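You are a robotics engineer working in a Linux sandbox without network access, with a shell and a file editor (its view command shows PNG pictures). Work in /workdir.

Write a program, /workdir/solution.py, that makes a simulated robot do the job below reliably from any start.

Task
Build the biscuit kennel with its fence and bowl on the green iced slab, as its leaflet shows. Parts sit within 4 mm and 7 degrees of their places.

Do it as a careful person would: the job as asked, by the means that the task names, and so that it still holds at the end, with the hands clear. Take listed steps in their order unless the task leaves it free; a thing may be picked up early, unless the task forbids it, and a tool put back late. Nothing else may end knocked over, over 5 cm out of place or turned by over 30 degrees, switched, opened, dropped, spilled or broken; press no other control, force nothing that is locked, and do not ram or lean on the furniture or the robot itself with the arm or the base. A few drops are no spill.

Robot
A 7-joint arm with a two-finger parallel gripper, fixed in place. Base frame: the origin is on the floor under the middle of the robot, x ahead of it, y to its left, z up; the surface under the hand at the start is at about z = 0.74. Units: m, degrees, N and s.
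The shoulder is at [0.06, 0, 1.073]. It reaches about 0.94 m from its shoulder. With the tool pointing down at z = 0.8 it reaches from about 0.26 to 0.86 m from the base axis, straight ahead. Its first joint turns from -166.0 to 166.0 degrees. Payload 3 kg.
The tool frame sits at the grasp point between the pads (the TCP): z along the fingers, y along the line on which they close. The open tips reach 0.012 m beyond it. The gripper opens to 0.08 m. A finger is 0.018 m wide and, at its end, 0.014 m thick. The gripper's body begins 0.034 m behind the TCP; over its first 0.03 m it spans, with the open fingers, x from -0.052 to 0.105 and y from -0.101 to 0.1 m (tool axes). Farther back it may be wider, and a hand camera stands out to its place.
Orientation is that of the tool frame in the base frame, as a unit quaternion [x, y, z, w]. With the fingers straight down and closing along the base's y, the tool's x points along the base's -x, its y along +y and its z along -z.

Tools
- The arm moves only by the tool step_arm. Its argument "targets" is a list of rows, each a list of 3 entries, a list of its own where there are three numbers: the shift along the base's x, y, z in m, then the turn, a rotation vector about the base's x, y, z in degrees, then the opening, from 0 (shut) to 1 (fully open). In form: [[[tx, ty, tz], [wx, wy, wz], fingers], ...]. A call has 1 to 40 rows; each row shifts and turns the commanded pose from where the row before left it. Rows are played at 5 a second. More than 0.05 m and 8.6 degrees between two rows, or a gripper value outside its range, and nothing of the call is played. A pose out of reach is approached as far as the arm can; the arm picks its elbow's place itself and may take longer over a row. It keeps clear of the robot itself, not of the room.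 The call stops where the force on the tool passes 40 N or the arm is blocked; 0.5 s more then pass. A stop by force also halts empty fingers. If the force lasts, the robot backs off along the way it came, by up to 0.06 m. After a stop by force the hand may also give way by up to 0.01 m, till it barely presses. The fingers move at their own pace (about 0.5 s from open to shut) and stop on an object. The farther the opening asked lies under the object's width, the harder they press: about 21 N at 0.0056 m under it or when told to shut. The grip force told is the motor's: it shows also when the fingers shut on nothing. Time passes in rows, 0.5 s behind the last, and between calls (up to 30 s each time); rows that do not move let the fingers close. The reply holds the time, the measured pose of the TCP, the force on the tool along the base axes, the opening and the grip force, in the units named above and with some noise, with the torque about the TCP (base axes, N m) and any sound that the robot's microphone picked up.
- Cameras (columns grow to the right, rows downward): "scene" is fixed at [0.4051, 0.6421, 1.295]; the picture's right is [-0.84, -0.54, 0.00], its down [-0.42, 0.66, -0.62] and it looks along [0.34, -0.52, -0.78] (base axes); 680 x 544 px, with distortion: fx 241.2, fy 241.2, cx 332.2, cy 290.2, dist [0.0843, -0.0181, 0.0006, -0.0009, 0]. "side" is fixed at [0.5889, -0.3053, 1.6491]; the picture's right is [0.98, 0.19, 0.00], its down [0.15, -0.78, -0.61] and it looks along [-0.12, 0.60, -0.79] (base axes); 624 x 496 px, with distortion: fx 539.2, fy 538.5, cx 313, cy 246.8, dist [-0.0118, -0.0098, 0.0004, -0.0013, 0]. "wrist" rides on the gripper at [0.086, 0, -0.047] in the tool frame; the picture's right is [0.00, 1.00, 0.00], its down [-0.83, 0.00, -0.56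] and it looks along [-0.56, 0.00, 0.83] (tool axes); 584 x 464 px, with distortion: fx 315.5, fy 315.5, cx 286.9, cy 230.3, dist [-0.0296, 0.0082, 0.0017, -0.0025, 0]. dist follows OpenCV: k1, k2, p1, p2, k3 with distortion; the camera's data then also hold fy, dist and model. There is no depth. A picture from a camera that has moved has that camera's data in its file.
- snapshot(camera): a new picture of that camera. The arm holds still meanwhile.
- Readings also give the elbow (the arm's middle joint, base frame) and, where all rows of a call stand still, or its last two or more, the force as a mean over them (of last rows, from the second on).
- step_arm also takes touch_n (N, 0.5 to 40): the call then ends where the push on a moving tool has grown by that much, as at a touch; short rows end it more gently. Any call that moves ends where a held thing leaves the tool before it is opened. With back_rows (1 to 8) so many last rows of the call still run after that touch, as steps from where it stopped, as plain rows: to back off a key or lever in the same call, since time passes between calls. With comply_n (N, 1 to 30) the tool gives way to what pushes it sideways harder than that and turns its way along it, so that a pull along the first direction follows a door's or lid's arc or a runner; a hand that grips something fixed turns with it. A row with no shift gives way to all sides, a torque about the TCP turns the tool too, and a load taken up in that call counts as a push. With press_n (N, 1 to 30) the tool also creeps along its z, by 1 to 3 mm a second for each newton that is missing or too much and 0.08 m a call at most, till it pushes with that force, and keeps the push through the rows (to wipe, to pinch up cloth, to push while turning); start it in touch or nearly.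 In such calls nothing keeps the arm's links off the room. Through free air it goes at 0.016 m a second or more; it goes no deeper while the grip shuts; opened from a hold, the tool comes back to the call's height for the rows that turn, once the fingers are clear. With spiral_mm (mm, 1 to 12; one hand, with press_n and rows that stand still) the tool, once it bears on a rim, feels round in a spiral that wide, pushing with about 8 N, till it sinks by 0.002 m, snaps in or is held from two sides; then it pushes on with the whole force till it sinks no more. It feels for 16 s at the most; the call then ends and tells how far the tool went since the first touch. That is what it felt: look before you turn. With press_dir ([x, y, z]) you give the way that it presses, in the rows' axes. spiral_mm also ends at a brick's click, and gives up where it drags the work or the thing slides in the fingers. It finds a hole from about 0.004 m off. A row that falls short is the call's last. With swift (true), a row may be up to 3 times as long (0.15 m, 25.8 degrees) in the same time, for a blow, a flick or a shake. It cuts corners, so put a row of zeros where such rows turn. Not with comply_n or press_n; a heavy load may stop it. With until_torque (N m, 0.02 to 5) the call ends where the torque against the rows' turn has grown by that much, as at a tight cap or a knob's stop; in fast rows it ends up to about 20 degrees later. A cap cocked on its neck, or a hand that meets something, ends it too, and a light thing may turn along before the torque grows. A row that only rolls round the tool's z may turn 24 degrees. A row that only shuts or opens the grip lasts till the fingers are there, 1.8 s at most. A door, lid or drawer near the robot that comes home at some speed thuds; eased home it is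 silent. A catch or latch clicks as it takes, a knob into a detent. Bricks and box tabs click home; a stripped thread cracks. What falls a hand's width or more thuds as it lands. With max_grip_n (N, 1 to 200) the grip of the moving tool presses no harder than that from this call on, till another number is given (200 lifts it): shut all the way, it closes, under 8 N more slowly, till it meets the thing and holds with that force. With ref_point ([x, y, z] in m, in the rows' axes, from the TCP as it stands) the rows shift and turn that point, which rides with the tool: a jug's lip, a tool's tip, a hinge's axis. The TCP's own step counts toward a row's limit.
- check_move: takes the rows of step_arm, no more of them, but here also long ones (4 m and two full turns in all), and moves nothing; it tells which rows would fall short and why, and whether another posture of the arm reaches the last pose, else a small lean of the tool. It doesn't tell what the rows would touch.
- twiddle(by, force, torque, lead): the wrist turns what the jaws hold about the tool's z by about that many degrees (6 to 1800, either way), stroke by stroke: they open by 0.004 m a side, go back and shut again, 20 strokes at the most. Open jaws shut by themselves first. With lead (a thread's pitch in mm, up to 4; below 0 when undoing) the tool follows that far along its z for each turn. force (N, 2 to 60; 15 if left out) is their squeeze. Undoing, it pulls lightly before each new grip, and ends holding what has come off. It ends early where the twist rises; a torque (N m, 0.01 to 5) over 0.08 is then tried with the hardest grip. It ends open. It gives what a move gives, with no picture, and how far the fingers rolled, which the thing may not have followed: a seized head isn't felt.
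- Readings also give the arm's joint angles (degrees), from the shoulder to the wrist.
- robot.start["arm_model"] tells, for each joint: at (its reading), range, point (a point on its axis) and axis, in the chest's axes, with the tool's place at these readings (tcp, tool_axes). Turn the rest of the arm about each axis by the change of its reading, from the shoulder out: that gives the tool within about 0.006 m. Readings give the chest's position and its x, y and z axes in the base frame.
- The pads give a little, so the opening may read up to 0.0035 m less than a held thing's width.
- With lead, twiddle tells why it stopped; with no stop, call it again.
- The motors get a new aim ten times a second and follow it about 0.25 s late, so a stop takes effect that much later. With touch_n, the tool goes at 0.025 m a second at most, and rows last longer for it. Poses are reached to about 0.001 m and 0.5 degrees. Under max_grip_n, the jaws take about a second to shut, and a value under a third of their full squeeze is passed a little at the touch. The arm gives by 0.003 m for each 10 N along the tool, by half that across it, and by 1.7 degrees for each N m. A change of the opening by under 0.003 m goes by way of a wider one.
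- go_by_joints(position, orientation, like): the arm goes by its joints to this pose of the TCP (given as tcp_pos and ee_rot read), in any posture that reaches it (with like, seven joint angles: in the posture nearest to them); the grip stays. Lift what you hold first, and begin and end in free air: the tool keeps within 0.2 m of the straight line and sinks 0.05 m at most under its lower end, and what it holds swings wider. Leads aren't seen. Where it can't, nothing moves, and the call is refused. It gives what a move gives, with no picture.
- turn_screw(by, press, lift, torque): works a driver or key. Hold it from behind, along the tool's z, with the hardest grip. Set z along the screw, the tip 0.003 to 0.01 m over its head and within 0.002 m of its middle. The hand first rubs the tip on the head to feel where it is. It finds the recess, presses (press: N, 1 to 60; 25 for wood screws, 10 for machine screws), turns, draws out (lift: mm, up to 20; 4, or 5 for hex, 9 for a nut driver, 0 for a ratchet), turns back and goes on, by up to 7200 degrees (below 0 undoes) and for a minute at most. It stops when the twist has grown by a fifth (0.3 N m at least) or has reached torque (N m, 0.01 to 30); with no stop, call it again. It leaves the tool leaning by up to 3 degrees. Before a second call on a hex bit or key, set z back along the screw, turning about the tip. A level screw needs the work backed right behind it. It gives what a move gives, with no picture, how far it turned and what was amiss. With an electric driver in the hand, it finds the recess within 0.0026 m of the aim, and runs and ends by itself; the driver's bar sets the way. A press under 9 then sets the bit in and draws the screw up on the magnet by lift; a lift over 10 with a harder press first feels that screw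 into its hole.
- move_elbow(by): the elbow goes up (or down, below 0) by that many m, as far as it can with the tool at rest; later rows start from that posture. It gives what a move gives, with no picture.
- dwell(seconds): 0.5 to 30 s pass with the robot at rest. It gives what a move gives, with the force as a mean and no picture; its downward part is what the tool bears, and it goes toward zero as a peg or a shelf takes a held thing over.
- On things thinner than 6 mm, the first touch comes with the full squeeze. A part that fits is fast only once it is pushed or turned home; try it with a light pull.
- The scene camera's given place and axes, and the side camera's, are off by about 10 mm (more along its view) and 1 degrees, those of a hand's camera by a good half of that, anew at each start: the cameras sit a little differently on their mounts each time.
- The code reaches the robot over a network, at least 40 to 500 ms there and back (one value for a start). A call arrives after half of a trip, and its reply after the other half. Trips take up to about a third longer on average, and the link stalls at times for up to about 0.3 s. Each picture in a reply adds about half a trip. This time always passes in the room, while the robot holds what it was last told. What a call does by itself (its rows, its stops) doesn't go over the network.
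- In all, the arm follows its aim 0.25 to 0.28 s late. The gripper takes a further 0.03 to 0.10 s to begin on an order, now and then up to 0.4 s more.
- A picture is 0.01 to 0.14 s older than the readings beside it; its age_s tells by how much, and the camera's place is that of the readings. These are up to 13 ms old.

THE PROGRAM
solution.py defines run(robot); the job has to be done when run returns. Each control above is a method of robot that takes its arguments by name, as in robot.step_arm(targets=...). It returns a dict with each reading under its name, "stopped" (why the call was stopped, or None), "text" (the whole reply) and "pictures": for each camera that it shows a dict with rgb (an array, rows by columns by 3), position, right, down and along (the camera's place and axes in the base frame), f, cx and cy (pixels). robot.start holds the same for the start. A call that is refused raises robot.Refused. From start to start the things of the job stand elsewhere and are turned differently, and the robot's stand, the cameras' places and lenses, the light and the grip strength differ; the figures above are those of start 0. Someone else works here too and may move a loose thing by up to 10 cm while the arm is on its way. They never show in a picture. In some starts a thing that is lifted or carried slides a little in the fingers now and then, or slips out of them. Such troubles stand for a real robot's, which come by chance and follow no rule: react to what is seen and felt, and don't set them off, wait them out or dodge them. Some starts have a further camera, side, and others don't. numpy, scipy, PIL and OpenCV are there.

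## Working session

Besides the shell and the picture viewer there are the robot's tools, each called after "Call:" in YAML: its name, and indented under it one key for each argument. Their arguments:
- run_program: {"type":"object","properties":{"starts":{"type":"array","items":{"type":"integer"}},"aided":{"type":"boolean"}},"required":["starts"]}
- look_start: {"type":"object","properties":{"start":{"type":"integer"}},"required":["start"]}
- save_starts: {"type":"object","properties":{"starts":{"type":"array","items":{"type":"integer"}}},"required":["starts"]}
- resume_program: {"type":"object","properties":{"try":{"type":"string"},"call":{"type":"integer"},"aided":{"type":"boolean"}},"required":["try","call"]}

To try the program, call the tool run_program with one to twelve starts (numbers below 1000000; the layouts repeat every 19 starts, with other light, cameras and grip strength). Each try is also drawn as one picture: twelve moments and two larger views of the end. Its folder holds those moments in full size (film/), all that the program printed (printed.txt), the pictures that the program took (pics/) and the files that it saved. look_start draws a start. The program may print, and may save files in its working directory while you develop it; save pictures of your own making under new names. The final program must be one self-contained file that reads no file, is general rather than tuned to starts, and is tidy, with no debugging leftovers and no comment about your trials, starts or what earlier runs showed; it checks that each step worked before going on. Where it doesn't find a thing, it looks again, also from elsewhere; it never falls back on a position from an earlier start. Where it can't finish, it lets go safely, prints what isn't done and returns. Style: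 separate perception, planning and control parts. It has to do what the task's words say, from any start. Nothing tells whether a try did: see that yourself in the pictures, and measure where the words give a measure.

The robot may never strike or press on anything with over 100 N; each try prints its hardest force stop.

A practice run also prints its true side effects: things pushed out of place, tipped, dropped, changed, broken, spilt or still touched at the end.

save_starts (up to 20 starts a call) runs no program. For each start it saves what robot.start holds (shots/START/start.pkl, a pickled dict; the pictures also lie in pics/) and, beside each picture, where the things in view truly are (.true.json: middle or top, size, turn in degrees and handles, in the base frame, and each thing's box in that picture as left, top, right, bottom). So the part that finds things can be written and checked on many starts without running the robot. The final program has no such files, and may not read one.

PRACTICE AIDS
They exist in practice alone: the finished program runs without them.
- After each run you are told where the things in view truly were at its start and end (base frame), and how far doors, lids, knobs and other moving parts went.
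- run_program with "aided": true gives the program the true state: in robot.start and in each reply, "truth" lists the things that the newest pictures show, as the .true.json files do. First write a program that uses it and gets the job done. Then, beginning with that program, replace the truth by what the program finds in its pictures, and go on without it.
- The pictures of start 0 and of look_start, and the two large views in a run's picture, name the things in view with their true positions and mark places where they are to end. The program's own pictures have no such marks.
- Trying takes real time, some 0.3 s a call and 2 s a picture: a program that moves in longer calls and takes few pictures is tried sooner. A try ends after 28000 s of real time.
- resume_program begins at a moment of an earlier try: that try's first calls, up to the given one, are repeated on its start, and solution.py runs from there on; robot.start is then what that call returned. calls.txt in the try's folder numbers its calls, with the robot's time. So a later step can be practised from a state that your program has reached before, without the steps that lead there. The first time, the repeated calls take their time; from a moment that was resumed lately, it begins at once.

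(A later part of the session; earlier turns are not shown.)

```bash
cd /workdir/dev/src; cat 20_perception.py | head -330
```

```text
# ======================================================================================================================
# Perception
# ======================================================================================================================

# Colours after white balance: ranges of hue, saturation and brightness, each as (none, full, full, none).
ANY = -999, -998, 998, 999
COLOURS = {
    'lawn': [((62, 74, 120, 130), (0.28, 0.4, 2, 3), (0.04, 0.08, 2, 3))],
    'mint': [((60, 80, 170, 190), (0.09, 0.17, 2, 3), (0.04, 0.08, 2, 3))],
    'biscuit': [((2, 9, 27, 32), (0.58, 0.7, 2, 3), (0.06, 0.12, 2, 3))],
    'cocoa': [((-15, -3, 21, 27), (0.3, 0.42, 2, 3), (0.03, 0.07, 0.5, 0.62))],
    'red': [((-30, -18, 5, 11), (0.4, 0.55, 2, 3), (0.18, 0.3, 2, 3))],
    'pink': [((-50, -38, -6, 2), (0.08, 0.16, 0.62, 0.72), (0.18, 0.28, 2, 3))],
    'carob': [(ANY, ANY, (-2, -1, 0.05, 0.1)), ((-25, -10, 20, 28), (0.12, 0.22, 2, 3), (-2, -1, 0.26, 0.4))],
    'white': [(ANY, (-2, -1, 0.24, 0.36), (0.12, 0.22, 2, 3))],
}
PART_COLOURS = 'mint', 'biscuit', 'cocoa', 'red', 'pink', 'carob'
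ICING_GAP = {'mint': 5, 'red': 11, 'biscuit': 4, 'cocoa': 6}      # width of the white stripes in a colour
DEBUG = False
FOUND, SURE, PLAIN = 0.35, 0.72, 0.92       # qualities from which a thing counts as seen, borne out, and beyond doubt


def disc(radius):
    return cv2.getStructuringElement(cv2.MORPH_ELLIPSE, (2 * radius + 1,) * 2)


def sample(image, pixels):
    flat = pixels.reshape(-1, 2).astype(np.float32)
    rows = np.pad(flat, ((0, -len(flat) % 256 + 256), (0, 0))).reshape(-1, 256, 2)
    values = cv2.remap(image, rows, None, cv2.INTER_LINEAR)
    return values.reshape(-1, *image.shape[2:])[:len(flat)].reshape(*pixels.shape[:-1], *image.shape[2:])


class View:
    """A picture without its distortion.  `given` is the camera's pose as the robot tells it, in the base frame."""

    def __init__(self, picture, opening=0.0, white=(1, 1, 1)):
        self.lens = np.array([[picture['f'], 0, picture['cx']], [0, picture.get('fy', picture['f']), picture['cy']],
                              [0, 0, 1]], float)
        self.size = picture['rgb'].shape[1::-1]
        source, _ = cv2.initUndistortRectifyMap(self.lens, np.array(picture.get('dist', np.zeros(5)), float), None,
                                                self.lens, self.size, cv2.CV_32FC2)
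        self.valid = ((source > 2) & (source < np.subtract(self.size, 3))).all(axis=2).astype(np.uint8)
        rgb = cv2.remap(picture['rgb'].astype(np.float32) / 255, source, None, cv2.INTER_CUBIC,
                        borderMode=cv2.BORDER_REPLICATE)
        self.rgb = cv2.GaussianBlur(rgb.clip(0, 1), (0, 0), 0.7) / np.float32(white)
        self.given = frame(np.array([picture['right'], picture['down'], picture['along']]).T,
                           np.array(picture['position']) * 1000)
        self.opening, self.shades = opening, {}
        self.camera = self.tool = None              # in the board frame, once that is known

    def project(self, points):
        """Pixels of points that are given in the camera's frame."""
        return points[..., :2] / np.maximum(points[..., 2:], 1) * np.diag(self.lens)[:2] + self.lens[:2, 2]

    def shows(self, pixels):
        return sample(self.valid, pixels) > 0

    def shade(self, colour, distance=None):
        """How much each pixel is of a colour.  With a distance, stripes that are seen from there are filled in."""
        gap = int(ICING_GAP.get(colour, 0) * self.lens[0, 0] / distance / 2 + 0.7) if distance else 0
        if (colour, gap) in self.shades:
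            return self.shades[colour, gap]
        if gap:
            shade = self.shade(colour)
            if colour == 'mint':
                lawn = cv2.morphologyEx(self.shade('lawn'), cv2.MORPH_OPEN, disc(gap + 1))
                shade = cv2.subtract(shade, cv2.multiply(cv2.dilate(lawn, disc(2)), 3))
            shade = cv2.morphologyEx(shade, cv2.MORPH_CLOSE, disc(gap))
        else:
            hue, saturation, value = cv2.split(cv2.cvtColor(self.rgb, cv2.COLOR_RGB2HSV))
            channels = np.where(hue > 270, hue - 360, hue), saturation, value
            shade = 255 * np.max([np.min([np.minimum(ramp(c, a, b), ramp(c, e, d))
                                          for c, (a, b, d, e) in zip(channels, ranges)], axis=0)
                                  for ranges in COLOURS[colour]], axis=0)
        self.shades[colour, gap] = shade.astype(np.uint8)
        return self.shades[colour, gap]

    def steep(self):
        """The pixels that look almost straight down, where a post's white top hides its stripes."""
        columns, rows = np.meshgrid(*((np.arange(n) - self.lens[k, 2]) / self.lens[k, k] for k, n in enumerate(self.size)))
        return -(np.dstack([columns, rows, np.ones_like(rows)]) @ self.camera[2, :3]) > 0.9 * np.sqrt(1 + columns ** 2 + rows ** 2)

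    def covered(self, things, margin=0):
        """The pixels on which the things appear."""
        mask = np.zeros_like(self.valid)
        for thing in things:
            for solid in thing.kind.solids:
                corners = apply(inverse(self.camera) @ thing.pose, solid.corners)
                if corners[:, 2].min() > 10:
                    cv2.fillConvexPoly(mask, cv2.convexHull(self.project(corners).round().astype(np.int32)), 1)
        return cv2.dilate(mask, disc(margin)) > 0

    def hides(self, points, things):
        return hidden(self.camera[:3, 3], points, things + fingers(self.tool, self.opening))


def hidden(eye, points, things):
    """Which of the points lie behind the things, seen from the eye."""
    behind = np.zeros(len(points), bool)
    for thing in things:
        local = inverse(thing.pose)
        start = apply(local, eye)
        rays = apply(local, points) - start
        span = np.linalg.norm(rays, axis=1)
        rays /= span[:, None]
        for solid in thing.kind.solids:
            middle = solid.middle - start
            near = np.flatnonzero(~behind & (middle @ middle - (rays @ middle) ** 2 < solid.radius ** 2))
            if len(near):
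                slope = rays[near] @ solid.planes[:, :3].T + 1e-9
                cross = -(solid.planes[:, :3] @ start + solid.planes[:, 3] + 0.1) / slope
                enter = np.where(slope < 0, cross, 0).max(axis=1)
                leave = np.where(slope > 0, cross, np.inf).min(axis=1)
                behind[near] = np.minimum(leave, span[near] - 1.5) > enter
    return behind


@dataclass
class Edges:
    """Points on a thing's outline in one view, and where the picture has an edge for each."""
    points: np.ndarray              # in the thing's frame
    normals: np.ndarray             # outward, in the picture
    pixels: np.ndarray
    weights: np.ndarray             # zero where there is none


def outline(view, kind, pose):
    """Points along the outline of a thing at a pose in the camera's frame, with their normals and their solids."""
    covered, found = {}, []
    for number, solid in enumerate(kind.solids):
        corners = apply(pose, solid.corners)
        if corners[:, 2].min() < 10:
            continue
        pixels = view.project(corners)
        start = cv2.convexHull(pixels.astype(np.float32), returnPoints=False)[:, 0]
        end = np.roll(start, -1)
        mask = covered.setdefault(solid.group, np.zeros_like(view.valid))
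        cv2.fillConvexPoly(mask, np.round(pixels[start] * 16).astype(np.int32), 1, shift=4)
        sides = pixels[end] - pixels[start]
        spans = np.linalg.norm(sides, axis=1)
        marks = np.r_[0, np.cumsum(spans)]
        along = np.arange(1.25, marks[-1], 2.5)
        side = np.searchsorted(marks, along) - 1
        share = (along - marks[side]) / spans[side]
        near, far = share * corners[start[side], 2], (1 - share) * corners[end[side], 2]
        share = (near / (near + far))[:, None]
        points = solid.corners[start[side]] * (1 - share) + solid.corners[end[side]] * share
        found.append(np.c_[points, sides[side, ::-1] * (1, -1) / spans[side, None], np.full(len(side), number)])
    found = np.vstack(found + [np.zeros((0, 6))])
    points, normals, numbers = found[:, :3], found[:, 3:5], found[:, 5].astype(int)
    pixels = view.project(apply(pose, points))
    keep = view.shows(pixels + 3 * normals) & view.shows(pixels - 3 * normals)
    groups = np.array([solid.group for solid in kind.solids])[numbers]
    for group, mask in covered.items():
        keep &= (groups != group) | (sample(mask, pixels + 2 * normals) == 0)
    return points[keep], normals[keep], numbers[keep]


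def find_edges(view, thing, pose, reach, others):
    """For each visible point of the outline, the best edge within `reach` mm that has the right colour inside it."""
    kind = thing.kind
    points, normals, numbers = outline(view, kind, pose)
    visible = ~view.hides(apply(view.camera @ pose, points), others + [Thing(kind, view.camera @ pose)])
    points, normals, numbers = points[visible], normals[visible], numbers[visible]
    distance = length(apply(pose, kind.middle))
    steps = int(2 * max(reach * view.lens[0, 0] / distance, 2))
    offsets = np.arange(-steps - 8, steps + 9) / 2
    pixels = view.project(apply(pose, points))
    lines = pixels[:, None] + offsets[:, None] * normals[:, None]
    aside = normals[:, None, ::-1] * (1, -1)
    left, right = sample(view.rgb, lines + aside), sample(view.rgb, lines - aside)
    profile = (left + right) / 2
    brightness = 0.25 + profile[:, 1:-1].max(axis=2)
    rise = np.linalg.norm(profile[:, 2:] - profile[:, :-2], axis=2)
    slant = np.linalg.norm(left - right, axis=2)[:, 1:-1] / 2
    shade = np.zeros(lines.shape[:2], np.float32)
    colours = np.array([solid.colour for solid in kind.solids])[numbers]
    for colour in set(colours):
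        shade[colours == colour] = sample(view.shade(colour, distance), lines[colours == colour]) / 255
    if kind.colour != 'lawn':
        shade[colours == 'white'] *= 1 - sample(view.shade(kind.colour, distance), lines[colours == 'white']) / 255
    at = np.arange(8, len(offsets) - 8)
    inside = np.mean([shade[:, at - k] for k in (3, 5, 7)], axis=0)
    outside = np.mean([shade[:, at + k] for k in (3, 5, 7)], axis=0)
    before, peak, after = rise[:, at - 2], rise[:, at - 1], rise[:, at]
    strength = ramp(peak / brightness[:, at - 1], 0.015, 0.1) + peak
    score = (strength * inside * (1 - (0.65 if reach <= 2 else 0.95) * outside) * ramp(slant[:, at - 1] / (peak + 1e-6), 0.8, 0.4)
             * (peak >= before) * (peak > after))
    rows, best = np.arange(len(points)), (score * (1 - 0.4 * (offsets[at] / (steps / 2)) ** 2)).argmax(axis=1)
    before, peak, after = before[rows, best], peak[rows, best], after[rows, best]
    shift = offsets[at][best] + (0.25 * (before - after) / np.minimum(before - 2 * peak + after, -1e-6)).clip(-0.5, 0.5)
    return Edges(points, normals, pixels + shift[:, None] * normals, ramp(score[rows, best], 0.05, 0.6))


def misfit(view, edges, pose):
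    return ((view.project(apply(pose, edges.points)) - edges.pixels) * edges.normals).sum(axis=1)


def adjust(thing, views, seen_at, spread, reaches, others):
    """The numbers x, each within about its spread of zero, for which the poses seen_at(view, x) match the pictures."""
    x, prior = np.zeros(len(spread)), np.diag(1 / np.square(spread, dtype=float))
    for reach in reaches:
        found = [find_edges(view, thing, seen_at(view, x), reach, others) for view in views]
        weights = np.concatenate([edges.weights * 30 / (30 + edges.weights.sum()) for edges in found])
        scale = np.concatenate([np.full(len(edges.weights), max(0.6, 0.3 * reach * view.lens[0, 0] / length(
            apply(seen_at(view, x), thing.kind.middle)))) for view, edges in zip(views, found)])

        def errors(values):
            return np.concatenate([misfit(view, edges, seen_at(view, values)) for view, edges in zip(views, found)])

        start, error = x, errors(x)
        slopes = np.array([errors(x + step) - error for step in np.eye(len(x)) * 0.01]).T / 0.01
        for _ in range(6):
            trust = weights / (1 + ((error + slopes @ (x - start)) / scale) ** 2) ** 2 / (1.5 * scale) ** 2
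            weighted = slopes.T * trust
            x = start - np.linalg.solve(weighted @ slopes + prior, weighted @ error + prior @ start)
    return x


def colouring(thing, views, others):
    """For the points of the thing's body that the views can see, how much they show its colour."""
    core, others, shades = apply(thing.pose, thing.kind.core), others + [Thing(thing.kind.trim, thing.pose)], [[]]
    for view in views:
        pixels = view.project(apply(inverse(view.camera), core))
        shade = view.shade(thing.kind.colour, length(thing.middle - view.camera[:3, 3]))
        shades.append(sample(shade, pixels[view.shows(pixels) & ~view.hides(core, others)]) / 255)
    return np.concatenate(shades)


def judge(thing, views, others, slack=0.6):
    """How well the pictures show the thing at its pose: by its colour, and by edges along all sides of its outline."""
    edged, counts = [0], [0.01]
    for view in views:
        pose = inverse(view.camera) @ thing.pose
        edges = find_edges(view, thing, pose, 2, others)
        limit = np.maximum(1.2, slack * view.lens[0, 0] / apply(pose, edges.points)[:, 2])
        met = edges.normals[(edges.weights > 0.1) & (abs(misfit(view, edges, pose)) < limit)]
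        edged.append(np.trace(np.linalg.solve(edges.normals.T @ edges.normals + np.eye(2), met.T @ met)) / 2)
        counts.append(len(edges.weights))
    coloured = colouring(thing, views, others)
    usual = {POST: 0.5, STICK: 0.4}.get(thing.kind, 0.75)           # white stripes hardly show on the white board
    return float(coloured.sum() / (len(coloured) + 3) * np.average(edged, weights=counts) / usual)


def supported(thing, others):
    """Whether the thing could rest at its pose: not sunk into the ground, and borne on all sides of its middle."""
    cloud = apply(thing.pose, thing.kind.cloud)
    gaps = np.min([cloud[:, 2] - TABLE] + [other.distance(cloud) for other in others], axis=0)
    feet = cloud[gaps < 3, :2] - apply(thing.pose, thing.kind.core).mean(axis=0)[:2]
    sunk = np.mean(cloud[:, 2] < ground(*cloud[:, :2].T, margin=0) - 3)
    return sunk < 0.05 and (feet @ lathe([(1, 0)])[:, :2].T).max(axis=0, initial=-99).min() > -3


def mouth_up(bowl, views):
    """The bowl, turned so that its z axis leaves its mouth: the end that looks much darker inside than at its rim."""
    if bowl.pose[2, 2] < 0:
        bowl = Thing(BOWL, bowl.pose @ about(BOWL.middle, OVERTURNED), bowl.quality)
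    rim, mouth = lathe([(13.6, 18), (14.2, 18)]), lathe([(4, 18), (8, 18)])
    votes = 0
    for view, side in itertools.product(views, (1, -1)):
        pose = inverse(view.camera) @ bowl.pose @ (UPRIGHT if side > 0 else about(BOWL.middle, OVERTURNED))
        if angle_between(pose[:3, 2], -pose[:3, 3]) < 60:
            inner, outer = (np.median(sample(view.rgb, view.project(apply(pose, ring)))) for ring in (mouth, rim))
            votes += side * (1 if inner < 0.5 * outer + 0.004 else -1)
    return bowl if votes >= 0 else Thing(BOWL, bowl.pose @ about(BOWL.middle, OVERTURNED), bowl.quality)


def settled(thing):
    """Takes the noise out of the tilt of a thing that rests in one of its usual ways."""
    kind, pose = thing.kind, thing.pose
    if kind.round and abs(pose[2, 2]) < 0.7:
        across = unit(np.cross((0, 0, 1), pose[:3, 2]))
        pose = frame(np.c_[np.cross(across, pose[:3, 2]), across, pose[:3, 2]], pose[:3, 3])
    for rest, flip in itertools.product(kind.rests + kind.stands[1:2], [UPRIGHT] + kind.flips):
        up = pose[:3, :3] @ (rest @ flip)[2, :3]
        if angle_between(up, (0, 0, 1)) < min(5, 150 / kind.radius):
            pose = about(thing.middle, swing(up, (0, 0, 1))) @ pose
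    return Thing(kind, pose, thing.quality)


def refine(thing, views, others, spread=(6, 6, 3, 4, 4, 6), reaches=None, pivot=None, slack=0.6):
    """The thing at the pose near its own that fits the views best.  The spread is given in the pivot's axes."""
    pivot = move(*thing.middle) if pivot is None else pivot
    rest, reaches = inverse(pivot) @ thing.pose, reaches or (3 + thing.kind.radius / 8, 6, 4, 2, 1.5)
    x = adjust(thing, views, lambda view, x: inverse(view.camera) @ pivot @ twist(x) @ rest, spread, reaches, others)
    better = Thing(thing.kind, pivot @ twist(x) @ rest)
    better.quality = judge(better, views, others, slack)
    return better


class Votes:
    """For each cell of the space over the table, what the views say about its colour."""
    CELL, LOW, SHAPE = 3.0, np.array([-444.0, -228.0, TABLE]), (310, 146, 52)

    def __init__(self, views, known):
        self.counts, self.known = np.zeros((*self.SHAPE[::-1], len(PART_COLOURS) + 3), np.uint8), known
        for view in views:
            taken = view.covered(known, 2)
            shades = [(view.shade(colour, view.camera[2, 3] * (0.5 if colour in ('biscuit', 'cocoa') else 1)) > 127)
                      for colour in PART_COLOURS]
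            bare = ~np.any(shades, axis=0) & ~taken
            labels = np.dstack([shade & ~taken for shade in shades] + [~bare, bare, bare & ~view.steep()])
            labels = labels * (view.valid * ~view.covered(fingers(view.tool, view.opening)))[..., None]
            grid = view.lens @ (inverse(view.camera) @ move(*self.LOW))[:3] * (self.CELL, self.CELL, self.CELL, 1)
            for z in range(self.SHAPE[2]):
                plane = np.c_[grid[:, :2], grid[:, 2] * z + grid[:, 3]]
                self.counts[z] += cv2.warpPerspective(labels, plane, self.SHAPE[:2],
                                                      flags=cv2.INTER_NEAREST | cv2.WARP_INVERSE_MAP)

    def filled(self, colour):
        """The share of the views that see the colour in a cell.  One that sees another part there counts little."""
        own, parts, bare = (self.counts[..., n].astype(np.float32)
                            for n in (PART_COLOURS.index(colour), -3, -1 if colour == 'mint' else -2))
        return own / (own + 0.2 * (parts - own) + (2 if colour in ('mint', 'red', 'carob') else 6) * bare + 1)

    def resting(self, kind, rests, count):
        """The likeliest poses of things of a kind that rest in these ways, on the ground or on a holder."""
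        filled = self.filled(kind.colour)
        rows, columns = np.nonzero(cv2.dilate(filled.max(axis=0), disc(2)) > 0.4)
        flat = self.LOW[:2] + self.CELL * np.c_[columns, rows]
        filled = np.pad(filled, 32)
        strides = np.array(filled.strides[::-1]) // filled.itemsize
        filled = filled.ravel()
        found = []
        for rest, lift in itertools.product(rests, (0, 7)):
            floor = apply(rest, kind.corners - kind.middle)[:, 2].min()
            places = np.c_[flat, ground(*flat.T) + lift - floor]
```

```bash
cd /workdir/dev/src; cat 20_perception.py | tail -n +331
```

```text
            cells = (np.round((places - self.LOW) / self.CELL).astype(int) + 32) @ strides
            span = 1 if kind.round and rest is UPRIGHT else 360 if rest is not UPRIGHT else 180
            for heading in np.arange(0, span, min(30, 400 / kind.radius)):
                turned = turn(z=heading) @ rest
                core, halo = (np.round(apply(turned, points - kind.middle) / self.CELL).astype(int) @ strides
                              for points in (kind.core, kind.halo))
                halo = halo[apply(turned, kind.halo - kind.middle)[:, 2] > floor]
                likely = np.arange(len(cells))
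                for some_core in (core[:4], core[:16]):
                    likely = likely[filled[cells[likely, None] + some_core].mean(axis=1) > 0.25]
                scores = (filled[cells[likely, None] + core].mean(axis=1)
                          - filled[cells[likely, None] + halo].mean(axis=1))
                found += [(score, places[cell], turned) for score, cell in zip(scores, likely) if score > 0.12]
        return self.best(kind, found, count, 0.4 * kind.radius + 6, 180)

    def tumbled(self, kind, count):
        """The likeliest poses of a thing that may lie in any way, found by improving many chance poses."""
        filled, chance = self.filled(kind.colour), np.random.default_rng(0)
        cells = (self.LOW + self.CELL * lattice((0, 0, 0), np.subtract(self.SHAPE, 1), 1).astype(np.float32))
        filled[(cells[:, 2] < ground(cells[:, 0], cells[:, 1]) - 1).reshape(self.SHAPE).T] = -1
        odds = np.maximum(filled.T.ravel() - 0.3, 0).astype(float) ** 4 + 1e-15
        filled, probes = np.pad(filled, 1, constant_values=-1), np.vstack([kind.core, kind.halo]) - kind.middle

        def score(places, axes):
            points = places[:, None] + probes @ axes.transpose(0, 2, 1)
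            x, y, z = np.round((points - self.LOW) / self.CELL + 1).astype(int).clip(0, np.add(self.SHAPE, 1)).T
            inside, outside = np.split(filled[z, y, x], [len(kind.core)])
            return inside.mean(axis=0) - outside.clip(0).mean(axis=0)

        places = cells[chance.choice(len(cells), 600, p=odds / odds.sum())].astype(float)
        axes = Rotation.from_quat(chance.normal(size=(len(places), 4))).as_matrix()
        scores = score(places, axes)
        for size in np.geomspace(0.5, 0.03, 120):
            moved = places + chance.normal(size=places.shape) * size * kind.radius * 0.3
            turned = Rotation.from_rotvec(chance.normal(size=places.shape) * size * 0.7).as_matrix() @ axes
            trial = score(moved, turned)
            better = trial > scores
            places[better], axes[better], scores[better] = moved[better], turned[better], trial[better]
        found = [(score, place, frame(turned, (0, 0, 0))) for score, place, turned in zip(scores, places, axes)]
        return self.best(kind, found, count, 10, 15)

    def best(self, kind, found, count, distance, angle):
        """Of poses given as score, middle and turn, the best that differ by the distance or the angle."""
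        tried, chosen = [], []
        for score, place, turned in sorted(found, key=lambda entry: -entry[0])[:4000]:
            guess = Thing(kind, move(*place) @ turned @ move(*-kind.middle), score)
            if all(length(place - other) > distance or angle < 180 and guess.off(pose)[1] > angle
                   for other, pose in tried):
                tried.append((place, guess.pose))
                chosen += [guess] * (not any(overlap(guess, thing) for thing in self.known))
            if len(chosen) == count or score < 0.12:
                break
        return chosen


def overlap(one, other):
    """Whether two things take up the same room."""
    inside = other.distance(apply(one.pose, one.kind.core)) < 1
    return inside.mean() > 0.15 or length(one.middle - other.middle) < 8


def views_of(thing, views, others, count=4):
    """The views that show the most of a thing."""
    core = apply(thing.pose, thing.kind.core[:30])
    others = others + [Thing(thing.kind.trim, thing.pose)]

    def worth(view):
        points = apply(inverse(view.camera), core)
        shown = view.shows(view.project(points))
        return (shown & ~view.hides(core, others)).mean() / length(points.mean(axis=0)) if shown.any() else 0

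    ranked = sorted(((worth(view), view) for view in views), key=lambda entry: -entry[0])
    return [view for value, view in ranked[:count] if value > 0]


class Stocktaking:
    """Works out from a set of views where the parts of the kit are, given what was known before."""

    def __init__(self, views, kit):
        self.views, self.kit, self.found = views, kit, []

    def wants(self, kind):
        """How many more things of a kind there are.  The two gables are told apart at the end."""
        kinds = GABLES if kind in GABLES else (kind,)
        return sum(other in kinds for other in self.kit) - sum(thing.kind in kinds for thing in self.found)

    def admits(self, thing):
        return self.wants(thing.kind) > 0 and not any(overlap(thing, other) for other in self.found)

    def fit(self, guess, others, spread=(6, 6, 3, 4, 4, 6)):
        """The guess, fitted to the views that show it best.  A pose in which nothing could rest counts less."""
        others = [BOARD, SLAB] + others
        views = views_of(guess, self.views, others)
        thing = settled(refine(guess, views, others, spread)) if views else Thing(guess.kind, guess.pose, 0)
        if thing.kind in GABLES:
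            thing.quality = max(judge(Thing(kind, thing.pose), views, others) for kind in GABLES)
        if thing.kind is BOWL:
            thing = mouth_up(thing, views)
        thing.quality *= 1 if supported(thing, others) else 0.7
        if DEBUG == 2: print('   ', round(guess.quality, 2), show(thing), supported(thing, others))
        return thing

    def check(self, known):
        """Takes over the known things that the views bear out or can't see, and returns the doubtful ones."""
        doubtful = []
        for thing in known:
            others = without(known, thing)
            views = views_of(thing, self.views, [BOARD, SLAB] + others)
            coloured = colouring(thing, views, [BOARD, SLAB] + others)
            if len(coloured) < len(thing.kind.core):
                self.found.append(thing)
                continue
            old, new = judge(thing, views, [BOARD, SLAB] + others), self.fit(thing, others)
            if DEBUG == 2: print('      known', round(old, 2), round(coloured.mean(), 2), len(coloured))
            if max(old, new.quality) > SURE:
                self.found.append(new if new.quality > old + 0.15 else thing)
            elif coloured.mean() > 0.5:
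                doubtful += [new, Thing(thing.kind, thing.pose, max(old + 0.15, 0.5))]
        return doubtful

    def seek(self, guesses_of, spread):
        """Takes in the new things that are beyond doubt, and returns the doubtful ones."""
        kinds, doubtful = [kind for kind in dict.fromkeys(self.kit) if self.wants(kind)], []
        if kinds:
            votes = Votes(self.views, list(self.found))
            for guess in sorted((g for kind in kinds for g in guesses_of(votes, kind)), key=lambda g: -g.quality):
                if self.admits(guess):
                    thing = self.fit(guess, self.found, spread)
                    upright = thing.pose[2, :3] @ thing.kind.rests[0][2, :3] > 0.998
                    thing.quality += 0.1 * upright
                    (self.found if upright and thing.quality > PLAIN and self.admits(thing) else doubtful).append(thing)
        return doubtful

    def tell_gables_apart(self, known):
        """A gable that has not moved keeps its kind.  Of the others, the one that looks more open has the doorway."""
        def openness(thing):
            others = [BOARD, SLAB] + without(self.found, thing)
            closed, doorway = (judge(Thing(kind, thing.pose), views_of(thing, self.views, others), others)
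                               for kind in GABLES)
            return doorway - closed

        gables, kinds = [thing for thing in self.found if thing.kind in GABLES], [k for k in GABLES if k in self.kit]
        for thing, old in itertools.product(list(gables), known):
            if old.kind in kinds and thing in gables and overlap(thing, old):
                thing.kind = old.kind
                gables.remove(thing)
                kinds.remove(old.kind)
        gables.sort(key=openness)
        if len(gables) == 1 and openness(gables[0]) > 0:
            kinds.reverse()
        for thing, kind in zip(gables, kinds):
            thing.kind = kind

    def take(self, known):
        """First the things known before, then those that stand as they should, then those that lie in other ways."""
        def upright(votes, kind):
            return votes.resting(kind, kind.rests[:1], 4 + 2 * self.wants(kind))

        def fallen(votes, kind):
            return votes.resting(kind, kind.rests[1:], 3) + votes.tumbled(kind, 4 + 3 * self.wants(kind))

        doubtful = self.check(known) + self.seek(upright, (6, 6, 3, 4, 4, 6)) + self.seek(fallen, (6, 6, 6, 10, 10, 10))
        for thing in sorted(doubtful, key=lambda thing: -thing.quality):
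            if thing.quality > FOUND and self.admits(thing):
                self.found.append(thing)
        self.tell_gables_apart(known)
        return self.found


def refine_held(held, view, others):
    """The thing in the fingers, with its pose in the tool frame.  It may have slid or swung between the pads."""
    spread = 3 if held.kind is STICK else 0.4, 1, 1.5, 0.7, 1.5, 2 if held.kind is ROOF else 0.7
    best = None
    for slide, tip in ((0, 0), (6, 0), (0, 10), (0, -10), (12, 0), (-6, 0), (5, 20), (5, -20), (5, 35), (5, -35)):
        guess = Thing(held.kind, view.tool @ move(z=slide) @ turn(y=tip) @ held.pose)
        seen = refine(guess, [view], others, spread, (5, 3, 3, 2, 1.5, 1), view.tool, slack=1.2)
        if best is None or seen.quality > best.quality + 0.15:
            best = seen
        if best.quality > SURE:
            break
    return Thing(held.kind, inverse(view.tool) @ best.pose, best.quality)


def spot_slab(view, height):
    """The rough pose of the board in the base frame, if the view shows the slab lying at about that height."""
    cell, low, size = 3.0, np.array([-200.0, -1000.0, height]), (450, 667)
    plane = view.lens @ (inverse(view.given) @ move(*low))[:3, [0, 1, 3]] * (cell, cell, 1)
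    green = cv2.warpPerspective(view.shade('lawn') * view.valid, plane, size, flags=cv2.WARP_INVERSE_MAP) > 127
    green &= lattice((0, 0), np.subtract(size, 1), 1).reshape(*size, 2).transpose(1, 0, 2) @ plane[2, :2] > -plane[2, 2]
    best = None
    for contour in cv2.findContours(green.astype(np.uint8), cv2.RETR_EXTERNAL, cv2.CHAIN_APPROX_SIMPLE)[0]:
        middle, sides, heading = cv2.minAreaRect(contour)
        off = abs(np.log((np.sort(sides)[::-1] + 1) * cell / LAWN_SIZE)).max()
        off += max(0.0, 0.75 - cv2.contourArea(contour) / (np.prod(sides) + 1))
        if off < 0.3 and (best is None or off < best[0]):
            best = off, low + (*np.multiply(middle, cell), 0), heading + 90 * (sides[1] > sides[0])
    if best is None:
        return None
    _, place, heading = best
    heading += 180 * (abs(wrap(heading + 90 - bearing(place))) > 90)        # the leaflet stands on the far side
    return move(*place) @ turn(z=heading) @ move(-LAWN_MIDDLE[0], -LAWN_MIDDLE[1], -LAWN)


class Eye:
    """The wrist camera, with what has been learnt about its mount and its colours."""

    def __init__(self, robot, arm):
        self.robot, self.arm = robot, arm
        self.mounts, self.mount_error, self.white = [], np.eye(4), np.ones(3)

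    def look(self):
        view = View(self.robot.snapshot(camera='wrist')['pictures']['wrist'], self.arm.opening, self.white)
        self.mounts.append(inverse(self.arm.reading) @ view.given)
        return self.locate(view)

    def locate(self, view):
        mount = np.median(self.mounts, axis=0)
        given = inverse(self.arm.reach.board) @ view.given
        view.camera, view.tool = given @ self.mount_error, given @ inverse(frame(mount[:3, :3], mount[:3, 3]))
        return view

    def balance(self, views):
        """Takes the bare board around the slab for white."""
        flat = lattice((-200, -90), (170, 150), 6)
        board = np.c_[flat, np.zeros(len(flat))][ground(*flat.T) == 0]
        pixels = [view.project(apply(inverse(view.camera), board)) for view in views]
        rgb = np.vstack([sample(view.rgb, p[view.shows(p)]) for view, p in zip(views, pixels)])
        top = rgb.max(axis=1)
        tint = np.median(rgb[(rgb.min(axis=1) > 0.65 * top) & (top > 0.4) & (top < 0.97)], axis=0)
        self.white = self.white * tint / tint.mean()
        for view in views:
            view.rgb, view.shades = view.rgb / np.float32(tint / tint.mean()), {}

    def follow_slab(self, views, things):
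        """Moves the board frame along if the views show that the slab has been shifted."""
        seen = refine(SLAB, views, things, (3, 3, 0.01, 0.01, 0.01, 1), (6, 4, 2, 1.5))
        if seen.quality > max(SURE, judge(SLAB, views, things) + 0.15):
            if DEBUG: print('   SLAB MOVED', difference(np.eye(4), seen.pose), seen.quality)
            self.arm.reach.board = self.arm.reach.board @ seen.pose
            for view in views:
                self.locate(view)

    def calibrate(self, views):
        """Finds the board's pose and the camera's mount from views of the slab.  Tells how well they then fit."""
        for kind, reaches in ((Kind('lawn', SLAB.kind.solids[:1]), (30, 15, 8, 4)), (SLAB.kind, (5, 3, 2, 1.5, 1.5))):
            x = adjust(Thing(kind, np.eye(4)), views, lambda view, x: inverse(view.camera @ twist(x[6:])) @ twist(x[:6]),
                       (20, 20, 20, 0.01, 0.01, 5, 8, 8, 10, 1, 1, 1), reaches, [])
            self.arm.reach.board = self.arm.reach.board @ twist(x[:6])
            self.mount_error = self.mount_error @ twist(x[6:])
            for view in views:
                self.locate(view)
        return judge(SLAB, views, [])
```

```bash
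cd /workdir/dev/src; cat 30_planning.py
```

```text
# ======================================================================================================================
# Planning
# ======================================================================================================================

CAMERA = np.array([86.0, 0.0, -47.0])       # in the tool frame
# The hand as boxes in the tool frame that reach back to the arm: x from, x to, half width, front end.
HAND = np.array([(-23, 23, 101, -34), (-33, 33, 102, -60), (-53, 0, 18, -44), (70, 109, 17, -45), (0, 80, 20, -56),
                 (-55, 55, 55, -95), (-80, 80, 80, -150)], float)
# A finger in the same way: half width along x, thickness, front end.
FINGERS = np.array([(9, 14, 12), (10, 21, -7), (11, 28, -15)], float)
# The room: the leaflet leans back behind the board, and a tall cupboard stands past the end with the racks.
ROOM = np.vstack([apply(move(y=186) @ turn(x=-30), lattice((-215, 0, 0), (220, 0, 310), 8)),
                  lattice((-437, -260, 0), (-437, 330, 450), 10)])
LEANS = 0, 8, -8, 16, -16, 24, -24, 32, -32, 39, -39, 45
PICKING_PLAY, LEAVING_PLAY = 14, 9          # how much wider than a part the fingers open
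CARRY_HEIGHT = 62.0                         # things are carried no lower, so that they clear a post wherever it stands


def pointing(place, heading, lean=0.0):
    """A tool pose.  The camera looks toward the heading, and a lean above zero raises it."""
    return move(*place) @ turn(z=heading) @ turn(y=lean) @ DOWN


def split_turn(tool):
    """The heading of a tool pose, and the rotation vector that leans it from there."""
    axis = np.cross((0, 0, -1), tool[:3, 2])
    lean = unit(axis) * angle_between((0, 0, -1), tool[:3, 2])
    return bearing(-(turn(*-lean) @ tool)[:3, 0]), lean


class Reach:
    """What the arm can reach with its elbow up.  `board` is the board's pose in the base frame."""

    def __init__(self, start):
        model = start['arm_model']
        points, axes = np.array(model['point']) * 1000, np.array(model['axis'])
        self.base_shoulder = np.array(start['chest position']) * 1000 + points[1] @ np.array(start['chest axes'])
        self.upper, self.fore = length(points[3] - points[1]), length(points[5] - points[3])
        self.crank = angle_between(points[5] - points[3], axes[4])
        hand = np.array(model['tcp']) * 1000 - points[5]
        self.ahead, self.aside = hand @ axes[6], length(np.cross(hand, axes[6]))
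        self.roll_range = model['range'][6]
        self.board = np.eye(4)

    @property
    def shoulder(self):
        return apply(inverse(self.board), self.base_shoulder)

    def posture(self, tool):
        """The stretch that is left in mm, and the bend and the roll of the wrist."""
        along = tool[:3, 2]
        hub = tool[:3, 3] - self.ahead * along - self.shoulder
        outward = unit(hub - (hub @ along) * along)
        wrist = hub - self.aside * outward
        span = length(wrist)
        cosine = (self.fore ** 2 + span ** 2 - self.upper ** 2) / (2 * self.fore * span)
        dip = np.arccos(min(cosine, 1)) + np.radians(self.crank) - np.arcsin(wrist[2] / span)
        forearm = np.r_[unit(wrist[:2]) * np.cos(dip), -np.sin(dip)]
        bend = bearing((forearm @ along, forearm @ outward))
        middle = np.mean(self.roll_range)
        roll = middle + wrap(bearing((-outward @ tool[:3, 0], outward @ tool[:3, 1])) - middle)
        return self.upper + self.fore - span, bend, roll

    def strain(self, tool):
        """A cost that grows toward the limits of the arm, and is infinite past them."""
        spare, bend, roll = self.posture(tool)
        margins = np.array([(spare - 5) / 5, (bend - 7) / 3, (160 - bend) / 6,
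                            (roll - self.roll_range[0] - 8) / 8, (self.roll_range[1] - 8 - roll) / 8])
        return np.inf if margins.min() < 0 else 1.5 * float(np.exp(-margins).sum())

    def drawn_in(self, tool, spare=8):
        """The pose, moved toward the robot as far as it takes to reach it."""
        inward = unit((self.shoulder - tool[:3, 3]) * (1, 1, 0))
        while self.posture(tool)[0] < spare:
            tool = move(*inward) @ tool
        return tool


@cache
def fixtures():
    """Points on what stays where it is: the room, the table, the board and the slab."""
    flat = lattice((-430, -205), (480, 190), 5)
    raised = np.vstack([BOARD.kind.cloud, SLAB.kind.cloud])
    return np.vstack([ROOM, np.c_[flat, ground(*flat.T)], raised[raised[:, 2] > ground(*raised[:, :2].T, 2) + 1]])


def within(points, low, high):
    return points[((points > low) & (points < high)).all(axis=1)]


def hand_gaps(points, opening, stroke=0.0):
    """The room that points in the tool frame leave around the fingers, which close by the stroke, and the hand."""
    x, y, z = within(points, (-110, -130, -260), (140, 130, 40)).T[:, :, None]
    half, thick, tip = FINGERS.T
    around_fingers = abs(x) - half, np.maximum((opening - stroke) / 2 - abs(y), abs(y) - opening / 2 - thick), z - tip
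    back, front, wide, end = HAND.T
    around_hand = np.maximum(back - x, x - front), abs(y) - wide, z - end
    return [float(np.sqrt(sum(np.maximum(d, 0) ** 2 for d in outside).min(initial=900)))
            for outside in (around_fingers, around_hand)]


def crowding(at_fingers, at_hand):
    """A cost that grows as the hand comes close to something, and is infinite where it is too close."""
    if at_fingers < 1.2 or at_hand < 4:
        return np.inf
    return float(2 * np.exp(-(at_fingers - 1.2) / 2) + 3 * np.exp(-(at_hand - 4) / 4))


class Obstacles:
    """The fixtures and the given things, as points."""

    def __init__(self, things):
        self.things = [BOARD, SLAB] + things
        self.points = np.vstack([fixtures()] + [apply(thing.pose, thing.kind.cloud) for thing in things])

    def gaps(self, tool, opening, stroke=0.0):
        """The room left around the fingers and around the rest of the hand."""
        at_fingers, at_hand = hand_gaps(apply(inverse(tool), self.points), opening, stroke)
        tips = apply(tool, box(-9, 9, -opening / 2 - 14, opening / 2 + 14, 12, 12))
        return min(at_fingers, (tips[:, 2] - ground(*tips[:, :2].T)).min()), at_hand

    def gap(self, thing):
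        """The room left around a thing."""
        points = within(apply(inverse(thing.pose), self.points), thing.kind.low - 30, thing.kind.high + 30)
        return float(thing.kind.distance(points).min(initial=30))


@dataclass
class Hold:
    """A way to hold a part."""
    cost: float
    pose: np.ndarray                # the tool in the part's frame
    width: float                    # of the part between the pads

    def opening(self, play):
        return min(self.width + play, 80)


def usual_holds(kind):
    """Holds for a part that stands as it came, each as its cost and its pose, and the part's width there."""
    if kind in GABLES:
        return [(abs(a) / 20 + abs(x) / 20 + (z > 81), pointing((x, 0, z), 0, a)) for a in LEANS[:11]
                for x, z in ((0, 81), (0, 88), (12, 81), (-12, 81), (24, 73), (-24, 73))], 8
    if kind is WALL:
        return [(abs(a) / 20 + abs(x) / 12, pointing((x, 0, 52), 0, a))
                for a in LEANS + (-45,) for x in (0, -18, 18, -36, 36)], 8
    if kind is ROOF:
        return [(abs(a) / 20 + back / 2, turn(z=heading) @ pointing((back, 0, knob_height(a)), 0, a) @ move(z=-2.5))
                for a in LEANS for heading in range(0, 180, 15) for back in ((0, 4) if a > 30 else (0,))], 18
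    if kind is STICK:
        return [(abs(a) / 20 + up / 10 + (up > 9) + abs(x) / 12, ON_SIDE.T @ pointing((x, 0, up), 0, a))
                for a in LEANS[:9] for up in (6, 8.5, 10) for x in (0, 20, -20, 40, -40)], 12
    if kind is BOWL:
        return [(abs(a) / 20 + z / 6, pointing((0, 0, z), 0, a) @ move(z=-2.5))
                for a in LEANS + (55, 65) for z in (17.5, 20, 22)], 32
    if kind is POST:
        return [(abs(a) / 25 + z / 20, pointing((0, 0, z), 0, a) @ move(z=-2.5 - back))
                for a in LEANS + (52, 60, 68, 76) for z, back in ((27, 0), (33, 0), (28, 5))], 14
    return [(abs(a) / 20 + up / 6 + abs(x) / 14, pointing((x, 0, up), 0, a))
            for a in LEANS[:9] for up in (3, 6.5, 9.5) for x in (0, 14, -14, 28, -28, 42, -42)], 22


def knob_height(lean):
    return 8 + 9.5 * np.cos(np.radians(lean)) + 9 * abs(np.sin(np.radians(lean)))


def tip_holds(lying, sites, width, depths, leans):
    """Holds for a part that lies low in a certain turn.  The pads reach a depth under a site with their lowest end."""
    found = []
    for site, depth, lean, heading in itertools.product(sites, depths, leans, (0, 180)):
        tool = pointing((0, 0, 0), heading, lean)
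        lowest = apply(tool, (-9 * np.sign(lean), 0, 12))
        place = apply(lying, site) - lowest - (0, 0, depth)
        cost = 3 + (max(depths) - depth) / 2 + abs(apply(lying, np.subtract(site, sites[0]))[0]) / 30
        found.append(Hold(cost, lying.T @ move(*place) @ tool, width))
    return found


def fallen_holds(kind):
    """Holds for a part that has fallen over."""
    steep = 0, -22, 30, 38, 45, 52, 60
    if kind in GABLES:
        return tip_holds(ON_FACE, [(46.5, 3.8, 34.3), (-46.5, 3.8, 34.3)], 68.2, (5, 2.5), steep)
    if kind is WALL:
        return tip_holds(ON_FACE, [(x, 3.8, 31) for x in (0, 22, -22, 50, -50)], 61.6, (5, 2.5), steep)
    if kind is ROOF:
        return [hold for lying, z in ((turn(z=90), 6), (turn(z=90) @ OVERTURNED, 0))
                for hold in tip_holds(lying, [(0, y, z) for y in (0, 45, -45)], 65.6, (4.2, 2.5), steep)]
    if kind is POST:
        return tip_holds(ON_SIDE, [(0, 0, 28)], 14, (5.4, 3.5), steep)
    if kind is BOWL:
        return tip_holds(ON_SIDE, [(0, 0, 9)], 32, (9, 5), steep) + tip_holds(OVERTURNED, [(0, 0, 0)], 32, (12,), steep)
    if kind is RAIL:
        return tip_holds(ON_FACE, [(x, 10.8, 0) for x in (0, 20, -20, 40, -40)], 8, (10,), (0, 20, -20))
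    return []


@cache
def holds(kind):
    """All ways to hold a kind of part that keep the hand clear of it, the cheapest first."""
    ways, width = usual_holds(kind)
    found = [Hold(cost, pose, width) for cost, pose in ways] + fallen_holds(kind)
    for hold in found:
        hold.cost += 2 * crowding(*hand_gaps(apply(inverse(hold.pose), kind.cloud), hold.opening(PICKING_PLAY)))
    return sorted((hold for hold in found if hold.cost < np.inf), key=lambda hold: hold.cost)


def equals(kind, pose, cost=0.0, leaning=False):
    """The poses that are as good as this one, with their costs.  A gable may lean a little in its rack or clips."""
    poses = [pose @ flip for flip in [UPRIGHT] + kind.flips]
    if kind.round:
        poses = [one @ turn(z=spin) for one in poses for spin in range(0, 360, 15)]
    leaning = leaning and kind in GABLES and pose[2, 2] > 0.98
    tilts = (0, 1.5, -1.5, 3, -3, 4.5, -4.5, 6, -6, 7, -7, 8, -8) if leaning else (0,)
    return [(cost + 0.5 * abs(tilt), one @ turn(x=tilt)) for tilt in tilts for one in poses]


def in_the_way(thing, others):
    """Those of the other things that are in a thing's place or over it, the highest first."""
    column = np.vstack([apply(move(z=z) @ thing.pose, some(thing.kind.cloud, 600)) for z in range(0, 140, 3)])
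    met = [other for other in others if length((other.middle - thing.middle)[:2]) < 160
           and other.distance(column).min() < -2]
    return sorted(met, key=lambda other: -other.middle[2])


def spare_parts(seat, seats, things):
    """The things of the seat's kind that have no seat yet."""
    return [thing for thing in things if thing.kind is seat.kind and not any(other.takes(thing) for other in seats)]


@dataclass
class Transfer:
    """How to take a thing and where to put it."""
    cost: float
    thing: Thing
    hold: Hold
    pick: np.ndarray                # the tool in the frame of the thing as it stands
    opening: float
    place: np.ndarray               # the part in the board frame
    places: list                    # all that it could go to, with their costs
    seat: Seat                      # None if the part is only set down


class Planner:
    def __init__(self, reach):
        self.reach = reach

    # ---- What to move next

    def next_transfer(self, seat, seats, things):
        """The transfer that fills the seat or, failing that, helps toward it.  The seats before it stay filled."""
        movable = [thing for thing in things if not any(other.takes(thing) for other in seats[:seats.index(seat)])]
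        return next(filter(None, self.proposals(seat, spare_parts(seat, seats, things), movable, things)), None)

    def proposals(self, seat, parts, movable, things):
        def to_seat(part, others):
            places = equals(seat.kind, move(z=seat.drop) @ seat.pose, leaning=True)
            return self.transfer(part, places, others, seat)

        def aside(thing):
            return self.set_aside(thing, without(things, thing))

        def blockers(part):
            rest = without(movable, part)
            return in_the_way(part, rest) + in_the_way(Thing(seat.kind, seat.pose), rest)

        def making_room_for(way):
            for part in parts:
                for neighbour in sorted(without(movable, part), key=lambda t: length(t.middle - part.middle))[:4]:
                    if way(part, without(without(things, part), neighbour)):
                        yield aside(neighbour)

        parts = sorted(parts, key=lambda part: (len(blockers(part)), part.off(seat.pose)[0]))
        for candidate in parts:
            for blocker in blockers(candidate):
                yield from map(aside, in_the_way(blocker, without(movable, blocker)) + [blocker])
            yield to_seat(candidate, without(things, candidate))
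        yield from making_room_for(to_seat)
        yield from map(aside, parts)
        yield from making_room_for(self.set_aside)

    def set_aside(self, thing, others):
        """The best way to set a thing down at a free place, in the handiest turn that it can be brought into."""
        plans = (self.transfer(thing, self.parking(thing, stand, others), others) for stand in thing.kind.stands)
        return next(filter(None, plans), None)

    def place_for(self, held, width, places, others):
        """The best of the places for the thing in the fingers, as it is held now, or None."""
        return self.putting(held.kind, places, Hold(0, inverse(held.pose), width), Obstacles(others))[1]

    def wiggle(self, thing, tool, opening, others):
        """By what angle a held thing that sticks may be twisted to and fro about the vertical."""
        obstacles = Obstacles(others)
        for angle in (20, 10, 5) * (thing.kind in (BOWL, POST)):
            ends = [about(thing.middle, turn(z=way * angle)) @ tool for way in (-1, 1)]
            if all(self.reach.strain(end) + crowding(*obstacles.gaps(end, opening)) < np.inf for end in ends):
                return angle
        return 1.5

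    def parking(self, thing, stand, others):
        """Free places on the board for a thing in a certain turn, with their costs.

        A turn that is only a step toward a handier one is best faced so that the next hold comes from the robot's side.
        """
        kind, obstacles = thing.kind, Obstacles(others)
        obstacles.points = obstacles.points[obstacles.points[:, 2] > 1]
        corners = apply(stand, kind.corners - kind.middle)
        stand_at = move(z=-corners[:, 2].min()) @ stand @ move(*-kind.middle)
        handier = [other for other, this in zip(kind.stands, kind.stands[1:]) if this is stand]
        found = []
        for spot in lattice((-340, -140, 0), (340, 140, 0), 20):
            away = length((spot - thing.middle)[:2])
            if away < 40 or off_slab(*spot[:2]) < 45 or self.reach.posture(pointing(spot + (0, 0, 20), 90))[0] < 40:
                continue
            inward = unit((self.reach.shoulder - spot) * (1, 1, 0))
            for heading in range(0, 1 if kind.round and stand is UPRIGHT else 360 if handier else 180, 30):
                pose = move(*spot) @ turn(z=heading) @ stand_at
                if (ground(*apply(pose, kind.corners)[:, :2].T) == 0).all():
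                    gap = obstacles.gap(Thing(kind, pose))
                    facing = sum(1 - inward @ pose[:3, :3] @ other[2, :3] for other in handier)
                    found += [(away / 300 + (30 - gap) / 8 + facing, pose)] * (gap > 10)
        chosen = []
        for cost, pose in sorted(found, key=lambda entry: entry[0]):
            if len(chosen) < 10 and all(np.any(np.array(Thing(kind, pose).off(other)) > (70, 40)) for _, other in chosen):
                chosen.append((cost, pose))
        return [equal for cost, pose in chosen for equal in equals(kind, pose, cost)]

    # ---- How to hold it

    def cheapest(self, kind, poses, hold, obstacles, opening, heights):
        """Of these poses of a part, the one at which the hand holds it with the least trouble, and its cost."""
        ranked = []
        for cost, pose in poses:
            tool = pose @ hold.pose
            if tool[2, 2] < -0.17 and abs(tool[2, 1]) < 0.75:
                cost += (angle_between(tool[:3, 2], (0, 0, -1)) / 40) ** 2 + abs(self.reach.posture(tool)[2] + 20) / 400
                ranked.append((cost + max(self.reach.strain(move(z=z) @ tool) for z in heights), pose))
        best = np.inf, None
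        for cost, pose in sorted(ranked, key=lambda entry: entry[0]):
            if cost >= best[0]:
                break
            tool = pose @ hold.pose
            cost += crowding(*obstacles.gaps(tool, opening(tool), opening(tool) - hold.width - 4))
            if cost < best[0]:
                eye = apply(tool, CAMERA + (0, 0, -40))
                cost += 3 * hidden(eye, apply(pose, kind.core[:12]), obstacles.things).mean()
                best = min(best, (cost, pose), key=lambda entry: entry[0])
        return best

    def putting(self, kind, places, hold, obstacles):
        return self.cheapest(kind, places, hold, obstacles, lambda _: hold.opening(LEAVING_PLAY), (0, kind.entry))

    def transfer(self, thing, places, others, seat=None):
        """The best way to bring a thing to one of the places, or None."""
        kind, obstacles, best = thing.kind, Obstacles(others), None
        stands = equals(kind, thing.pose, leaning=True)
        for hold in holds(kind):
            limit = best.cost if best else np.inf
            if hold.cost >= limit:
                break

            def opening(tool):
                off_centre = (inverse(tool) @ thing.pose @ np.r_[0, 0, hold.pose[2, 3], 1])[1]
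                return hold.opening(PICKING_PLAY + (2 * abs(off_centre) if kind in GABLES else 0))

            taking, stand = self.cheapest(kind, stands, hold, obstacles, opening, (0, 20))
            if hold.cost + taking < limit:
                putting, place = self.putting(kind, places, hold, obstacles)
                if hold.cost + taking + putting < limit:
                    tool = stand @ hold.pose
                    best = Transfer(hold.cost + taking + putting, thing, hold, inverse(thing.pose) @ tool,
                                    opening(tool), place, places, seat)
        return best

    # ---- Where to look from, and how to get there

    def viewpoint(self, target, heading, lean, height, obstacles):
        """A safe tool pose near that height whose camera sees the target clear of the fingers."""
        tool = pointing((0, 0, height), heading, lean)
        camera, sight = apply(tool, CAMERA), tool[:3, :3] @ (-0.45, 0, 1)
        tool = move(*(target - camera - sight * (target[2] - camera[2]) / sight[2])) @ tool
        for _ in range(60):
            tool = self.reach.drawn_in(tool, 15)
            if min(obstacles.gaps(tool, 80)) > 18:
                break
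            tool = move(*unit((-tool[0, 3], -100 - tool[1, 3], 300)) * 5) @ tool
        return tool

    def lookouts(self, tool, opening, obstacles):
        """Two poses behind a grasp from which to see the part: a far one to the side and a near one in line."""
        near = self.reach.drawn_in(tool @ move(z=-45), 4)
        for aside, back in ((50, 100), (-50, 100), (25, 100), (-25, 100), (0, 100)):
            far = self.reach.drawn_in(tool @ move(y=aside, z=-back), 4)
            if all(min(obstacles.gaps(pose, opening)) > 8 for pose in self.line(far, near)[:-1]):
                return far, near
        return self.reach.drawn_in(move(z=60) @ near, 4), near

    def line(self, start, end, step=30.0):
        """Poses from one to another, one to a row, that set off and arrive gently.  The wrist rolls the way it can."""
        (heading, lean), (end_heading, end_lean) = split_turn(start), split_turn(end)
        sweep = wrap(bearing(end[:3, 3] - self.reach.shoulder) - bearing(start[:3, 3] - self.reach.shoulder))
        roll = self.reach.posture(end)[2] - self.reach.posture(start)[2]
        spin = sweep - roll + wrap(end_heading - heading - sweep + roll)
        shift, tilt = end[:3, 3] - start[:3, 3], end_lean - lean
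        rows = max(length(shift) / step, (abs(spin) + length(tilt)) / 8)
        count = int(np.ceil(max(1.5 * rows, np.sqrt(length(shift) * 15 / step), 1)))
        shares = np.arange(1, count + 1) / count
        return [move(*start[:3, 3] + s * shift) @ turn(*lean + s * tilt) @ turn(z=heading + s * spin) @ DOWN
                for s in 3 * shares ** 2 - 2 * shares ** 3]

    def route(self, start, end, obstacles, opening, held=None, step=30.0):
        """Up, across and down, no higher than it has to be.  The pose of a held thing is given in the tool frame."""
        def clear(tool):
            if held:
                thing = Thing(held.kind, tool @ held.pose)
                if apply(thing.pose, held.kind.corners)[:, 2].min() < CARRY_HEIGHT or obstacles.gap(thing) < 12:
                    return False
            return tool[2, 3] > CARRY_HEIGHT + 15 and min(obstacles.gaps(tool, opening)) > 12

        for height in np.arange(min(start[2, 3], end[2, 3]), 480, 12):
            top = [self.reach.drawn_in(move(z=max(height - tool[2, 3], 0)) @ tool, 4) for tool in (start, end)]
            across = [self.reach.drawn_in(tool, 3) for tool in self.line(*top, step)]
            if all(clear(tool) for tool in [top[0]] + across):
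                return self.line(start, top[0], step) + across + self.line(top[1], end, step)
        raise Trouble('there is no clear way for the hand')
```

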